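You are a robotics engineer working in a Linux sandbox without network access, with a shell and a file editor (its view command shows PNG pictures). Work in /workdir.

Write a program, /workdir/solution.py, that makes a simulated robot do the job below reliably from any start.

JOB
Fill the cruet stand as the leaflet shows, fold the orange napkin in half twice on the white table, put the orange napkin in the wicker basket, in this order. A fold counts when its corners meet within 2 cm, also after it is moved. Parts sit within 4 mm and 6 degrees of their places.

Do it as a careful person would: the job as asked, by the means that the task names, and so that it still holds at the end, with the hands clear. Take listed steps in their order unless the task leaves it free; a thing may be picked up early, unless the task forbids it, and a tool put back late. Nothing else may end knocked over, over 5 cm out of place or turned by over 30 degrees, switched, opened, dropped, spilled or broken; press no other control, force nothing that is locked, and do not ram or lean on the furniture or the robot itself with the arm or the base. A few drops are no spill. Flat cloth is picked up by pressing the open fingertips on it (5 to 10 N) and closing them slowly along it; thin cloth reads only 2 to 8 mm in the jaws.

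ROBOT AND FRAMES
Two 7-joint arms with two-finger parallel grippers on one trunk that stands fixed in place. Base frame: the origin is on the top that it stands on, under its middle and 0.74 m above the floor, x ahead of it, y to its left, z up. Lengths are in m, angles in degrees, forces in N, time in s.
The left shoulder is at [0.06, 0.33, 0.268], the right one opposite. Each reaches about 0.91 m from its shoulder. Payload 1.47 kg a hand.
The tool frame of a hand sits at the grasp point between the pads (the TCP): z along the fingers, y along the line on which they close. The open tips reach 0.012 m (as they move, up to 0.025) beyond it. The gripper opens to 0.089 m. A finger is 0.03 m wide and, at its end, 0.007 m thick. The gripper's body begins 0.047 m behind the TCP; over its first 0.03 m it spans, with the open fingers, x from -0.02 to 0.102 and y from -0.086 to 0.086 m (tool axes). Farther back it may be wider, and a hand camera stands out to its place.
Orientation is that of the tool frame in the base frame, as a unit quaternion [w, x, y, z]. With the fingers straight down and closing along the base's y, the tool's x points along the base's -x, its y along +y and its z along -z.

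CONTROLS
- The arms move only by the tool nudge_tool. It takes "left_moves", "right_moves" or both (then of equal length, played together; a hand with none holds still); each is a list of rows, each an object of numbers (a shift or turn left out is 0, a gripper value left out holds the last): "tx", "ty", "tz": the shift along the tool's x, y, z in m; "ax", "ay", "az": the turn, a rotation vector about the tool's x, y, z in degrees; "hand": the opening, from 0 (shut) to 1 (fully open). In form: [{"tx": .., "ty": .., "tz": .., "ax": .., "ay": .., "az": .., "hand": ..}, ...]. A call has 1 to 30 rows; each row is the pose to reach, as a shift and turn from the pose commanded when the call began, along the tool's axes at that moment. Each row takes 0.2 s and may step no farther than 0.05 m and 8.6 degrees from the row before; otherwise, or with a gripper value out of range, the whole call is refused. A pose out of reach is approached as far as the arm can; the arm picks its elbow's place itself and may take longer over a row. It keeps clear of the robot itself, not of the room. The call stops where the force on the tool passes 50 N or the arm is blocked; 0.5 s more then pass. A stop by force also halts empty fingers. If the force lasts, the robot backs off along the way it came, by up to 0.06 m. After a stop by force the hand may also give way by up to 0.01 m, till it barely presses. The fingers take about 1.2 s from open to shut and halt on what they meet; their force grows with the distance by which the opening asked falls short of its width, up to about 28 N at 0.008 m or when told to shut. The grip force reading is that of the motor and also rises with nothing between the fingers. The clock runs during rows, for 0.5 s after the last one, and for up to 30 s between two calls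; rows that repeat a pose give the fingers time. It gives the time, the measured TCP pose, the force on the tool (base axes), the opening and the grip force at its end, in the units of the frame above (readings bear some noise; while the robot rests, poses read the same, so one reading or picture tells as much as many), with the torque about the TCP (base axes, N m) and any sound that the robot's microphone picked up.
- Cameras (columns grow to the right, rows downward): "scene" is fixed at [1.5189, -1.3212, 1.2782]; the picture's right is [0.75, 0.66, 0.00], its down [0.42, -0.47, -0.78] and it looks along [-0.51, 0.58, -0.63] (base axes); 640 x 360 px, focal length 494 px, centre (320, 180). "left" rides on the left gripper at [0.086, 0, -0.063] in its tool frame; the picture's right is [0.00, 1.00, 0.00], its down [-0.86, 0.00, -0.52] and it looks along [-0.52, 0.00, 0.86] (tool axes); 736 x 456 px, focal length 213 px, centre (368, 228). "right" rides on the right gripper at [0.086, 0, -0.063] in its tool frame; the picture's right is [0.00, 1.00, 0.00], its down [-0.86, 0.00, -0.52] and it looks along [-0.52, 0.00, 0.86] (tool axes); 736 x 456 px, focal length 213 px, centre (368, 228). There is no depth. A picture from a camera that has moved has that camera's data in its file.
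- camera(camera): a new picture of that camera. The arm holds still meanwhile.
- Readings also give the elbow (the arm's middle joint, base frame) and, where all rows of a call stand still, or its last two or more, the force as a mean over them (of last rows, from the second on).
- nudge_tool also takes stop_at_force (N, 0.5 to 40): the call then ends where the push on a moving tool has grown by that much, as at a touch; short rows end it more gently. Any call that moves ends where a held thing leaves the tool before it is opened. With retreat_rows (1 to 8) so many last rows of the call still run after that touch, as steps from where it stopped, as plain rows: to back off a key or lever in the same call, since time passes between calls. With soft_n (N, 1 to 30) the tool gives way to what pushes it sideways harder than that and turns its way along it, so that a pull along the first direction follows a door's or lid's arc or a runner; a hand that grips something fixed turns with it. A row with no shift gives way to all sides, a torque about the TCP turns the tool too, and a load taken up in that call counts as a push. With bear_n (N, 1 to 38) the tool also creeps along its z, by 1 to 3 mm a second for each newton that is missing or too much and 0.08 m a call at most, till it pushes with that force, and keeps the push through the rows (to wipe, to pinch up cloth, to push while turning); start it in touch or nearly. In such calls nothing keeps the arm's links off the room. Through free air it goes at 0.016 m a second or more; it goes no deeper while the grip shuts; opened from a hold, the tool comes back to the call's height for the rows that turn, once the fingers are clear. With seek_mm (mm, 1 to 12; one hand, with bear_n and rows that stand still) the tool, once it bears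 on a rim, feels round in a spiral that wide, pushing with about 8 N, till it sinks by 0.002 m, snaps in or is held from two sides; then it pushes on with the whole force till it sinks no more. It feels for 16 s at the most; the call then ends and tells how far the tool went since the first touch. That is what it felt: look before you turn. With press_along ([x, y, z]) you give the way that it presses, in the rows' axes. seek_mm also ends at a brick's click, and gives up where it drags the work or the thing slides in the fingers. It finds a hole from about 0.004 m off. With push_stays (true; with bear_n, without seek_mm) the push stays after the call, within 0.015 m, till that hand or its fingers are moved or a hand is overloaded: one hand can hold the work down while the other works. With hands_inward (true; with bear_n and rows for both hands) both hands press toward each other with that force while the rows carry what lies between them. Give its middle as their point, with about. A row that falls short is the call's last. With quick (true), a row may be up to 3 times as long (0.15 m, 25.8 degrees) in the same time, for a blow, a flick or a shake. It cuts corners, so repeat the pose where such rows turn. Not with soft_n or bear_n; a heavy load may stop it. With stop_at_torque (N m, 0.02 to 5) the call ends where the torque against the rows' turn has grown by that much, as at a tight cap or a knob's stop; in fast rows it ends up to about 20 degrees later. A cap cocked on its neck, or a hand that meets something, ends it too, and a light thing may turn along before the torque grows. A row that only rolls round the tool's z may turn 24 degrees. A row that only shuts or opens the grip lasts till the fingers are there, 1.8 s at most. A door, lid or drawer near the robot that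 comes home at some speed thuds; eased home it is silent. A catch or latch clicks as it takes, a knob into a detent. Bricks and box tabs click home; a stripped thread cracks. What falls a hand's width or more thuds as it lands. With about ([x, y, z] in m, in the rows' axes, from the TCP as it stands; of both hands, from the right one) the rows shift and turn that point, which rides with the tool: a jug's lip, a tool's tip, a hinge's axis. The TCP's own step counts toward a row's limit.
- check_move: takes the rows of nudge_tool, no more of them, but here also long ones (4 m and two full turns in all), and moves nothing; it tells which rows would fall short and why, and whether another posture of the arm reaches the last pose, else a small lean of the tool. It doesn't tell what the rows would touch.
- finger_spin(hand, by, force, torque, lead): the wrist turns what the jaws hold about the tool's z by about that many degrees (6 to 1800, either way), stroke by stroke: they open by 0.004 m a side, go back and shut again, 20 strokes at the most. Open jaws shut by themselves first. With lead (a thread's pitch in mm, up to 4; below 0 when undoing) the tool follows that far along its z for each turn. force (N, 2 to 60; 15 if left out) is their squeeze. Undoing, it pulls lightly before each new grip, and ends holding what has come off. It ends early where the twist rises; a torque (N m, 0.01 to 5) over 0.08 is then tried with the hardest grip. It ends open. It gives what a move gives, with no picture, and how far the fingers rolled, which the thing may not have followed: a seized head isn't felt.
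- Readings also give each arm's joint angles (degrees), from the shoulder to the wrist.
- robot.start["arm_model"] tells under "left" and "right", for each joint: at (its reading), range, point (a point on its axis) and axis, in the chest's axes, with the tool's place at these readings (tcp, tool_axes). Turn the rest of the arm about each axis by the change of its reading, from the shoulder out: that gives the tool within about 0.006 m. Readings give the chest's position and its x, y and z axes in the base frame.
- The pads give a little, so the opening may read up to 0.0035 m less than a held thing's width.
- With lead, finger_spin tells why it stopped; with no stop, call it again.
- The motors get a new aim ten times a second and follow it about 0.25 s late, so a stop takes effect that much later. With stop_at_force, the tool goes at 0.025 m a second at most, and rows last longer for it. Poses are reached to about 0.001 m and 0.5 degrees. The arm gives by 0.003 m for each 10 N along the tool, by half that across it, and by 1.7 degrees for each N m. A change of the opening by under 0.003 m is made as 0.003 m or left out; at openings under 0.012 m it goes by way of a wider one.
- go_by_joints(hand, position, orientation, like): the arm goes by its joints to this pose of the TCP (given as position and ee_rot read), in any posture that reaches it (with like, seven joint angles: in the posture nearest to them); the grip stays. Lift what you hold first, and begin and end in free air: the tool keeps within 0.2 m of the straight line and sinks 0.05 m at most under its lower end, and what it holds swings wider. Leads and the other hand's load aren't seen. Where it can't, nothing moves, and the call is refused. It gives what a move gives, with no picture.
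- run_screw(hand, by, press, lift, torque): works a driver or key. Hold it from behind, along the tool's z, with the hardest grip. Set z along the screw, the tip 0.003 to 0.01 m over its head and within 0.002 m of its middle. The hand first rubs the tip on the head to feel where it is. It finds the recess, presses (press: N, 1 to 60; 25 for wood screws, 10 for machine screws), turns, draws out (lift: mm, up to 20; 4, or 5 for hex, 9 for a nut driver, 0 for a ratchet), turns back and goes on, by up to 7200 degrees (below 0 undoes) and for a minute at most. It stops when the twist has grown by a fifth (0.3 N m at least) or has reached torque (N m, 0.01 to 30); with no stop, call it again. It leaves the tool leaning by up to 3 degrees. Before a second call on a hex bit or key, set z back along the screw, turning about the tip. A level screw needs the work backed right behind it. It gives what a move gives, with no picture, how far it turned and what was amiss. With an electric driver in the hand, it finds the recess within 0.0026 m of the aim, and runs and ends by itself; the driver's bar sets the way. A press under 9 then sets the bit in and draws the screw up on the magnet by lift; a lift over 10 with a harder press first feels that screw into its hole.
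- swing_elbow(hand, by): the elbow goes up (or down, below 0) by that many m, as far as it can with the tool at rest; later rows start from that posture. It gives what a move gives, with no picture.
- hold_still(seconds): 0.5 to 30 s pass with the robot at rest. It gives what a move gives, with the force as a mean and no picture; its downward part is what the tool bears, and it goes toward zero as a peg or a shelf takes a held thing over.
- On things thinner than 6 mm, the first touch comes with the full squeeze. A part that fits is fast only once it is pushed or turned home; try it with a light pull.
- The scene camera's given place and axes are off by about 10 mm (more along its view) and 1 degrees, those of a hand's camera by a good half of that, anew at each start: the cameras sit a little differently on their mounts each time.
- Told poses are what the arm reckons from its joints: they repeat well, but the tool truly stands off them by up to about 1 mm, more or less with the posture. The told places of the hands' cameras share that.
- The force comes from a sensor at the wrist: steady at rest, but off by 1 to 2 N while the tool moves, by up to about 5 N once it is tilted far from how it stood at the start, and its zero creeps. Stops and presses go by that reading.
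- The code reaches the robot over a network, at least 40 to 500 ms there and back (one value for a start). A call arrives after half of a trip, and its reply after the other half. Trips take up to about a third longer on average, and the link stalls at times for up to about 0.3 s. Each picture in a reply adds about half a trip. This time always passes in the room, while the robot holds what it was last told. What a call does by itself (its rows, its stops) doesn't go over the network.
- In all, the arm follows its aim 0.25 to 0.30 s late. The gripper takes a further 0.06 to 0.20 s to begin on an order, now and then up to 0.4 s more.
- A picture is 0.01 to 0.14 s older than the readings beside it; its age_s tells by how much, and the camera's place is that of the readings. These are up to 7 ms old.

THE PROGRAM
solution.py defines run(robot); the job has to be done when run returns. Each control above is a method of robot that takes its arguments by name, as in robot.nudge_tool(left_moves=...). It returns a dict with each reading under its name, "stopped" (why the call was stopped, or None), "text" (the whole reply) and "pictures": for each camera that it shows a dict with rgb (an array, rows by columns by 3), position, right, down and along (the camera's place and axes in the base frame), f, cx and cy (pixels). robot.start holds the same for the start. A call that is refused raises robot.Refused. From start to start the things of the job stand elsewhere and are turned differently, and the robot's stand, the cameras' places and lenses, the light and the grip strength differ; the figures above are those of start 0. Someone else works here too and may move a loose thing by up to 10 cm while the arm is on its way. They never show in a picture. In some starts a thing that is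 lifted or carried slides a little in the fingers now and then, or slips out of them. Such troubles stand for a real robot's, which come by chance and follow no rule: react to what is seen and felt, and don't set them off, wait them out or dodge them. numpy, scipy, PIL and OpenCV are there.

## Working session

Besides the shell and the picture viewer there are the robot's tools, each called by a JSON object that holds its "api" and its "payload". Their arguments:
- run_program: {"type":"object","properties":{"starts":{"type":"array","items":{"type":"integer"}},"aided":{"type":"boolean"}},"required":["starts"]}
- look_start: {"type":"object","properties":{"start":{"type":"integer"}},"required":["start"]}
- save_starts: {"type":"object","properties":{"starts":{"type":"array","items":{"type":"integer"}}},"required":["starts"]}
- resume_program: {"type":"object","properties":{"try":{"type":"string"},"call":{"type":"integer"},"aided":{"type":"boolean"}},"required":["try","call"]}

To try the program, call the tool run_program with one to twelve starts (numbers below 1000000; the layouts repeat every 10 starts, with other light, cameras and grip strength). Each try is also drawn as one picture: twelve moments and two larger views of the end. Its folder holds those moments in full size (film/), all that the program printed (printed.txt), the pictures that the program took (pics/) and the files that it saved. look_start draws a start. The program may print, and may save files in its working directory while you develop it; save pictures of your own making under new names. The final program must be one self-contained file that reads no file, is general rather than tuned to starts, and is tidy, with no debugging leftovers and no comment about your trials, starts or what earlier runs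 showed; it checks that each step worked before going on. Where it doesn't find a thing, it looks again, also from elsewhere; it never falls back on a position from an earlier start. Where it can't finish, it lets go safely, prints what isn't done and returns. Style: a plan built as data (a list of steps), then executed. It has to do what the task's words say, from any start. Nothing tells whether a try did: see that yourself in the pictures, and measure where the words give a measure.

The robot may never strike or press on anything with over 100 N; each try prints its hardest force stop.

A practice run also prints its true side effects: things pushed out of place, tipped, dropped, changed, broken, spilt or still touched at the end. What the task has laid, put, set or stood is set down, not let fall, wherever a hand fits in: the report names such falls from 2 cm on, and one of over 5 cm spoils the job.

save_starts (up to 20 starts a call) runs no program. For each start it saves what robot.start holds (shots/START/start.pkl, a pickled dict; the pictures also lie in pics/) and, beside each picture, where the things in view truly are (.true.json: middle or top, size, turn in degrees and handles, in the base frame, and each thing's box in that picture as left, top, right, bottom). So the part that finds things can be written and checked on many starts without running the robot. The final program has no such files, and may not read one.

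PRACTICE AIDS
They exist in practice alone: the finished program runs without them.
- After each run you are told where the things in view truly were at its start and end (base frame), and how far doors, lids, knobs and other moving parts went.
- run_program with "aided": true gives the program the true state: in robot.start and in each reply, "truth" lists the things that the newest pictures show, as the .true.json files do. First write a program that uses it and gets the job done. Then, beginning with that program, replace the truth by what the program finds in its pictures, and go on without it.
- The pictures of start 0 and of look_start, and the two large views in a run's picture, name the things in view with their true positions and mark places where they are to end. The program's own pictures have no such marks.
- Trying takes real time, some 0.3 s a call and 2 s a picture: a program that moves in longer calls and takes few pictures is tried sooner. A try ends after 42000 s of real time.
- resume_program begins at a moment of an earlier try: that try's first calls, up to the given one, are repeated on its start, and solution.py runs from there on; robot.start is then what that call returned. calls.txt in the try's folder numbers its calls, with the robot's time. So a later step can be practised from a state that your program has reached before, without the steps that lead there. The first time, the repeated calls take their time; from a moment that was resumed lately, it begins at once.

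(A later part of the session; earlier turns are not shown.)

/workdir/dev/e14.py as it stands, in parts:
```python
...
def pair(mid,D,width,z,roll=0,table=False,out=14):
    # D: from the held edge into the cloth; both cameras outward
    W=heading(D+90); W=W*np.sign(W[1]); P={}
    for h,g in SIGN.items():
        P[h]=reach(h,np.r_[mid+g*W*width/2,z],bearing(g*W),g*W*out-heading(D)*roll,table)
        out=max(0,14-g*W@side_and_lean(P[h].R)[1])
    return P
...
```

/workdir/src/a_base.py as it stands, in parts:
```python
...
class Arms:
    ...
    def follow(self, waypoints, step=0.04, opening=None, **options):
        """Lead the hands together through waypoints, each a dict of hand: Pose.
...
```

```bash
cd /workdir; cat dev/e14.py; cat dev/hooks.py; cat dev/keys.py
```

```text
SIGN={'right':-1,'left':1}
ext=lambda o: 0.025-0.055*(1-np.sqrt(1-(max(0,o-0.018)/0.11)**2))
def reach(h,tip,side,lean=(0,0),pitch_only=False):
    tip=np.asarray(tip,float); home=(SHOULDER[h]-tip)[:2]; t=unit(home)*(1 if np.linalg.norm(home)>0.45 else -1)
    if pitch_only: t=heading(side)*(np.sign(heading(side)@t) if np.linalg.norm(home)>0.45 else np.sign(heading(side)[1])*SIGN[h])
    for more in range(0,46,2):
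        P=at_tip(tip,attitude(side,np.asarray(lean,float)+t*more))
        if within_reach(h,P,15 if tip[0]>0.6 else 20) and np.linalg.norm((P.p-WRIST_BACK*P.R[:,2]-SHOULDER[h])[:2])>(0.245 if tip[2]<0.2 else 0.2): return shifted(P,UP*0.015*abs(P.R[2,0]))
    raise Trouble(f'{h} cannot reach {tip}')
def pair(mid,D,width,z,roll=0,table=False,out=14):
    # D: from the held edge into the cloth; both cameras outward
    W=heading(D+90); W=W*np.sign(W[1]); P={}
    for h,g in SIGN.items():
        P[h]=reach(h,np.r_[mid+g*W*width/2,z],bearing(g*W),g*W*out-heading(D)*roll,table)
        out=max(0,14-g*W@side_and_lean(P[h].R)[1])
    return P
def run(robot):
    k=which(robot); A=Arms(robot); _note(robot.start)
    # lay direction of fold 1, release roll, height, which finger stays, extra tilt
    V={0:(1,25,.006,1,.001),1:(-1,20,.012,-1,.001),2:(1,40,.006,1,0),3:(-1,20,.006,1,.002),4:(1,10,.012,-1,0),5:(-1,10,.012,0,.001),
       6:(-1,25,.012,0,.002),7:(1,0,.014,-1,.001),8:(-1,30,.006,0,0),9:(1,20,.02,0,.002),10:(-1,15,.006,-1,0),12:(-1,40,.012,1,.001)}[k]
    print(V); ix=[]; DEPTH=0.047
    def pic(s,*cs):
        for c in cs: tag(s); A.call('camera',camera=c)
        t=TRUTH['orange napkin']; log(s,'own',t['own_corners'],'out',t['corners'],t['top_z'],t['lies_open'])
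        return np.array(t['own_corners'])[ix]
    f=lambda v: '(%d,%d,%d)'%tuple(np.round(1000*v)) if len(v)>2 and abs(v[2])>0.006 else '(%d,%d)'%tuple(np.round(1000*v[:2]))
    def say(name,n):
        # n: held top, held low, free top, free low
        D=max(np.linalg.norm(a-b) for a in n for b in n)
        print(name,'held',f(n[0]-n[1]),'free',f(n[2]-n[3]),*(('h-f',f((n[0]+n[1]-n[2]-n[3])/2),'max',int(D*1000)) if D<0.1 else ()),'z',int(1000*TRUTH['orange napkin']['top_z']))
    def outline(d):
        O=np.array(TRUTH['orange napkin']['corners'])[:,:2]; return O[np.argmax(O@np.array(d))]
    def go(goal,op=None):
        L={h:A.arc(h,goal[h]) for h in goal}; A.follow([{h:L[h][i] for h in L} for i in range(8)],step=0.045,opening=op)
    def slide(c,a,path):
        at=lambda c,a,z: at_tip(np.r_[c,z],attitude(a))
        go({'left':at(c,a,0.16)},0.07); A.raise_elbow('left')
        A.move('left',at(c,a,0.025)); A.move('left',at(c,a,0.0),step=0.008)
        A.call('nudge_tool',left_moves=[{}]*4,bear_n=5)
        for c1,a1 in path:
            z=tip_of(A.pose('left'))[2]; n=max(1,int(abs(a1-a)/4))
            A.move('left',*[at(c+(c1-c)*t,a+(a1-a)*t,z) for t in np.arange(1,n+1)/n],step=0.02,bear_n=5); c,a=c1,a1
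        A.move('left',at(c,a,0.03),at(c+[0.03,0.03],a,0.2))
    def press(at,op,t,bear,U):
        hs=list(at(0.03)); A.follow([at(0.06),at(0.032)],opening=op,step=0.03)
        if any(abs(A.opening(h)-op)>0.002 for h in hs): A.grip(hs,op)
        A.follow([at(0.008+t+ext(op)-0.025)],step=0.008)
        zero={h:(A.force(h),np.array(A.state[h+'_torque'])) for h in hs}; turn={h:0.0 for h in hs}
        for it in range(6):
            A.call('nudge_tool',**{h+'_moves':[{'ax':turn[h]}]*(6 if it==0 else 4) for h in hs},bear_n=bear,push_stays=True); lev={}
            for h in hs:
                R=A.pose(h).R; F=A.force(h)-zero[h][0]; M=np.array(A.state[h+'_torque'])-zero[h][1]-np.cross(R[:,2]*ext(op),F)
                lev[h]=M@R[:,0]/max(F[2],2)/(op/2+0.003); turn[h]=float(np.clip(lev[h],-1,1)*0.035/(op+0.007)*(abs(lev[h])>0.35))
            rolls={h:float(-U@side_and_lean(A.pose(h).R)[1]) for h in hs}
            log('level',[round(float(v),2) for v in lev.values()],[round(v,2) for v in rolls.values()],[round(float(tip_of(A.pose(h))[2]),4) for h in hs])
            if not any(turn.values()): break
        return {h:max(0,np.tan(np.radians(rolls[h])))*(op+0.007)*(t>0) for h in hs},it
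    def squeeze(T,U,fixed,bear,extra=0):
        M={}; n=max(5,int(max(A.opening(h) for h in T)/0.005))
        for h,t in T.items():
            P=A.pose(h); o0=A.opening(h); s=np.sign(P.R[:2,1]@U); finger=lambda o: np.array([0,fixed*s*o/2,ext(o)]); rows=[]
            tilt=lambda o: np.degrees(np.arctan((t+extra*np.clip((o0-0.015-o)/0.015,0,1))/(o+0.007)))
            for o in np.linspace(o0,0,n+1)[1:]:
                a=-s*(tilt(max(o,0.025))-tilt(o0)); Q=Rotation.from_euler('x',a,degrees=True).as_matrix(); d=finger(o0)-Q@finger(o)
                if extra: d[2]-=extra*np.clip((o0-0.015-o)/0.015,0,1)
                rows.append(dict(tx=d[0],ty=d[1],tz=d[2],ax=a,hand=max(o,0.014)/0.089 if o>0 else 0.0))
            M[h+'_moves']=rows+[rows[-1]]*3
        rep=A.call('nudge_tool',**M,bear_n=bear)
        if rep['stopped']: print('  stopped',rep['stopped'][:60])
        rows=[{'tz':z,'hand':0.0} for z in (-0.002,-0.004,-0.005,-0.005,-0.006,-0.006)]
        A.call('nudge_tool',**{h+'_moves':rows for h in T})
    def take(name,K,E,D,layers):
        W=unit(K-E); U=np.array([W[1],-W[0]]); U=U*np.sign(U@heading(D)); D=bearing(U); op=DEPTH+0.008; t=0.0007*layers
        r,l=E+W*0.028,K-W*0.018; width=np.linalg.norm(l-r); mid=(l+r)/2+U*(DEPTH-op/2)
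        at=lambda z: pair(mid,D,width,z,np.degrees(np.arctan(t/(op+0.007))),True)
        tag(name+':go'); P=pair(mid,D,width,0.16); go({'left':P['left'],'right':reach('right',np.r_[r-W*0.08,0.24],bearing(-W))} if name=='f2' else P,op); A.follow([P])
        for h in HANDS: A.raise_elbow(h)
        T,it=press(at,op,t,6,U); pic(name+':pressed','left','right')
        squeeze(T,U,1,6,V[4]); pic(name+':pinched','left','right')
        P={h:tip_of(A.pose(h))[:2] for h in HANDS}; mid=(P['left']+P['right'])/2; width=(P['left']-P['right'])@W-0.003
        A.follow([pair(mid,D,width,0.04)],step=0.008)
        print(name,'D',round(D),'w',round(width,3),'it',it,'t',[round(float(v)*1000,1) for v in T.values()],'o',[A.opening(h) for h in HANDS])
        return mid,width,D
    def spread(U,wide,fixed):
        M={}
        for h in HANDS:
            R=A.pose(h).R; rows=[]; s=np.sign(R[:2,1]@U)
            for o in np.linspace(0.004,wide,7)[1:]:
                d=np.array([0,-s*o/2,0.025-ext(o)]) if fixed==1 else R.T@np.r_[U*(o/2 if fixed==-1 else 0),0]
                if fixed!=1: d=d+R.T@UP*abs(R[2,1])*o/2
                rows.append(dict(tx=d[0],ty=d[1],tz=d[2],hand=max(o,0.014)/0.089))
            M[h+'_moves']=rows+[rows[-1]]*2
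        A.call('nudge_tool',**M)
    try:
        ty=TRUTH['white table']['top'][1]; B=TRUTH['wicker basket inside']; b=np.array(B['top'][:2]); X=np.array([1.,0])
        C=np.array(TRUTH['orange napkin']['own_corners'])[:,:2]; c=C.mean(0)
        ix+=[int(np.argmax((C-c)@np.array(d))) for d in [(-1,-1),(-1,1),(1,-1),(1,1)]]; nr,nl,fr,fl=C[ix]
        ac=bearing(nl-nr+fl-fr); yn=ty+0.2; goal=np.array([0.385,yn])
        A.follow([{h:Pose(np.r_[A.pose(h).p[:2],0.36],A.pose(h).R) for h in HANDS}])
        A.move('right',Pose(np.array([0.5,A.pose('right').p[1],0.36]),A.pose('right').R))
        go({'right':at_tip([0.5,-0.2,0.33],attitude(90)),'left':at_tip(np.r_[c,0.25],attitude(ac-90))},0.07); A.raise_elbow('right')
        tag('sl'); slide(c,ac-90,[(np.array([goal[0],c[1]-0.02]),0),(goal,0)])
        nr,nl,fr,fl=pic('sl:done','left')[:,:2]
        # fold 1
        r,l=(nr+fr)/2,(nl+fl)/2; ac=bearing(l-r); m=(l+r)/2+heading(ac)*0.005; half=np.linalg.norm(l-r)/2-0.021
        line=lambda m,a,z,yaw=0,t=False: {h:reach(h,np.r_[m+g*heading(a)*half,z],a+yaw,(0,0),t) for h,g in SIGN.items()}
        go(line(m,ac,0.2),0.08); A.raise_elbow('right'); A.raise_elbow('left')
        tag('f1:start'); T,it=press(lambda z: line(m,ac,z,-10,True),0.08,0,7,heading(ac-90)); squeeze(T,heading(ac-90),0,7); n=pic('f1:pinched','left','right')
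        print('f1 it',it,'gaps',int(1000*(n[2]-n[0])[0]),int(1000*(n[3]-n[1])[0]))
        A.follow([line(m,ac,0.04)],step=0.008); hang=0.132; g=V[0]
        A.follow([line(m,ac,hang+0.025)],step=0.02)
        s=np.array([0.315 if g>0 else 0.515,yn]); e=s+g*X*(hang+0.04)
        A.follow([line(s,90,hang+0.025)],step=0.02)
        A.follow([line(s,90,hang+0.012),line(s+g*X*0.05,90,hang-0.015),line(e-g*X*0.02,90,0.02),line(e,90,0.012)],step=0.02)
        A.grip(HANDS,0.022); A.follow([line(e,90,0.052),line(e,90,0.2)],step=0.02)
        ix[:]=[ix[i] for i in ((1,3,0,2) if g>0 else (2,0,3,1))]
        n=pic('f1:done','left','right'); say('FOLD1',n@spin(-90*g).T)
        go({'right':at_tip([0.45,min(ty-0.15,-0.15),0.3],attitude(0))})
        # turn the strip
        a=bearing(n[0]+n[1]-n[2]-n[3]); c=n.mean(0)[:2]+heading(a-90)*0.082; y1=ty+0.075; goal=np.array([0.335,y1+0.082])
        tag('turn'); slide(c,a-45*g,[(np.array([0.35,yn]),a-45*g),(np.array([0.35,yn]),-45*g),(goal,-45*g)])
        n=pic('turn:done','left'); say('turned',n)
        # fold 2
        K=np.array([n[:2,0].max(),n[:2,1].min()]); mid,w,D=take('f2',K,outline([1,-1]),180,2); side=(n[0]+n[1])[1]/2-mid[1]
        hx=0.375; A.follow([pair(mid+X*0.01,D,w,0.08),pair(np.array([hx+0.185,mid[1]]),180,w,0.14)],step=0.02); n=pic('f2:up','left','right'); say(' up',n)
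        if abs(n[0,2]-n[1,2])>0.04: raise Trouble('layer lost')
        aim=lambda n: (n[2]+n[3])[:2]/2-[0,side]; o=aim(n); lean=V[1]; z=V[2]+0.003+0.009*np.sin(np.radians(lean))
        A.follow([pair(o+X*s,180,w,s-0.033,-lean*t) for s,t in ((0.16,0),(0.12,0.4),(0.085,0.8))],step=0.02); n=pic('f2:near','left','right')
        print(' low at',f(o),'moved',f(aim(n)-o),'E',f(outline([-1,-1])-(n[2]+n[3])[:2]/2)); o=aim(n)
        A.follow([pair(o+X*0.06,180,w,0.03,-lean,True),pair(o+X*0.043,180,w+0.002,z,-lean,True)],step=0.01); pic('f2:down','left','right')
        spread(-X,0.04,V[3]); pic('f2:open','left','right')
        A.follow([{h:shifted(A.pose(h),np.array([-dx,0,dz])) for h in HANDS} for dx,dz in ((0.02,0.002),(0.035,0.012))][:2 if lean<45 else 1]+[pair(o,180,w,0.12)],step=0.012)
        n=pic('f2:done','left','right'); say('FOLD2',n)
        # carry
        K=np.array([n[:,0].min(),n[:,1].min()+0.002]); mid,w,D=take('c',K,outline([-1,-1]),0,4)
        A.follow([pair(mid+X*0.05,D,w,0.13,out=7),pair(mid+X*0.12,0,w,0.2,out=0)],step=0.025); n=pic('c:up','left','right'); say(' up',n)
        D=B['yaw']-90; U=heading(D); e=b-U*0.072
        A.follow([pair(np.array([0.72,mid[1]]),0,w,0.2,out=0),pair(e+U*0.16,D,w,0.2,out=0)],step=0.025); pic('c:hang','left','right')
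        A.follow([pair(e+U*s,D,w,z,out=0) for s,z in ((0.165,0.14),(0.135,0.105),(0.06,0.035))],step=0.02)
        A.follow([pair(e+U*0.043,D,w+0.002,0.008,out=0)],step=0.008); spread(U,0.032,1)
        A.follow([{h:shifted(A.pose(h),UP*0.04) for h in HANDS},pair(e+U*0.04,D,w,0.15,out=0)],step=0.02); say('BASKET',pic('c:done','left','right'))
    except Trouble as e:
        print('TROUBLE',TAG[0],e); pic('trouble','right','left')
# ---- development hooks (never part of the final program)
import pickle, sys, time, json
LOG=open('log.txt','w',buffering=1)
def log(*a): print(*a,file=LOG)
TRUTH={}; TAG=['']; NPIC=[0]; NCALL=[0]
def tag(s): TAG[0]=s; log('##',s)
def _note(reply):
    for t in reply.get('truth') or []: TRUTH[t['name']]=t
_call=Arms.call
def _logged(self,control,**a):
    r=_call(self,control,**a); _note(r); NCALL[0]+=1
    if control=='camera':
        p=dict(r['pictures'][a['camera']]); n=f"v{NPIC[0]:03d}"; NPIC[0]+=1
        p['png']=cv2.imencode('.png',p.pop('rgb'))[1]
        pickle.dump({'pic':p,'cam':a['camera'],'tag':TAG[0],'truth':r.get('truth'),'st':{k:v for k,v in self.state.items() if k.startswith(('left_','right_','time'))}},open(n+'.pkl','wb'))
        log(NCALL[0],'pic',n,a['camera'],TAG[0])
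    else:
        hs=[h for h in HANDS if h+'_moves' in a or a.get('hand')==h]
        log(NCALL[0],f"{self.state['time_s']:.1f}",control[:6],{k:v for k,v in a.items() if 'moves' not in k} or '',*[f"{h[0].upper()}{len(a.get(h+'_moves',[]))} {self.state[h+'_position']} F{self.state[h+'_wrist_force']} o{self.state[h+'_opening']} g{self.state[h+'_finger_force']} J{self.state[h+'_joint angles']}" for h in hs],r['stopped'] or '',{k:v for k,v in r.items() if 'sound' in k} or '')
    return r
Arms.call=_logged
KEYS={0: [1.5189, -1.3212, 1.2782], 1: [0.9404, -0.6714, 1.1221], 2: [1.0626, -0.7783, 1.0618], 3: [1.0503, 0.8657, 1.0641], 4: [1.0118, -0.5262, 1.098], 5: [0.9328, -0.9006, 0.9283], 6: [1.2064, 0.8439, 1.2965], 7: [1.0581, 0.5806, 1.1113], 8: [1.1185, -0.9251, 1.4035], 9: [1.0326, -0.9259, 0.9563], 10: [0.7777, -1.0269, 0.8725], 11: [1.0116, -1.1749, 1.1002], 12: [1.0293, -0.8537, 1.0238], 13: [1.0589, -0.64, 0.9019], 14: [1.2025, -1.4376, 1.182], 15: [1.0995, -0.5753, 1.1729], 16: [0.8624, -0.6647, 1.1892], 17: [0.9785, 0.6123, 1.1249], 18: [0.9003, 0.5086, 1.1704], 19: [1.238, -1.1471, 1.1384]}
def which(robot):
    p=robot.start['pictures']['scene']['position']
    for k,v in KEYS.items():
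        if np.abs(np.array(v)-p).max()<1e-3: return k
```

```bash
cd /workdir; python - <<'E'
s=open('dev/e14.py').read()
s=s.replace("A.follow([pair(np.array([0.72,mid[1]]),0,w,0.2,out=0),pair(e+U*0.16,D,w,0.2,out=0)],step=0.025)","A.follow([pair(np.array([0.68,(mid[1]+e[1])/2]),0,w,0.2,out=0),pair(e+U*0.16,D,w,0.2,out=0)],step=0.025)")
open('dev/e14.py','w').write(s)
E
cat src/a_base.py dev/keys.py dev/hooks.py dev/e14.py > solution.py; python dev/mock14.py 2>&1 | tail -40
```

```text
0 [] {}
1 [] {'c:hang r-stand': 3}
2 [] {'c:hang r-stand': 5}
3 [] {'c:done J7left': -168}
4 [] {'c:done J7left': -169, 'c:hang r-stand': 7}
5 [] {}
6 [] {'c:hang r-stand': 1}
7 [] {'c:hang r-stand': 5}
8 [] {}
9 [] {}
```

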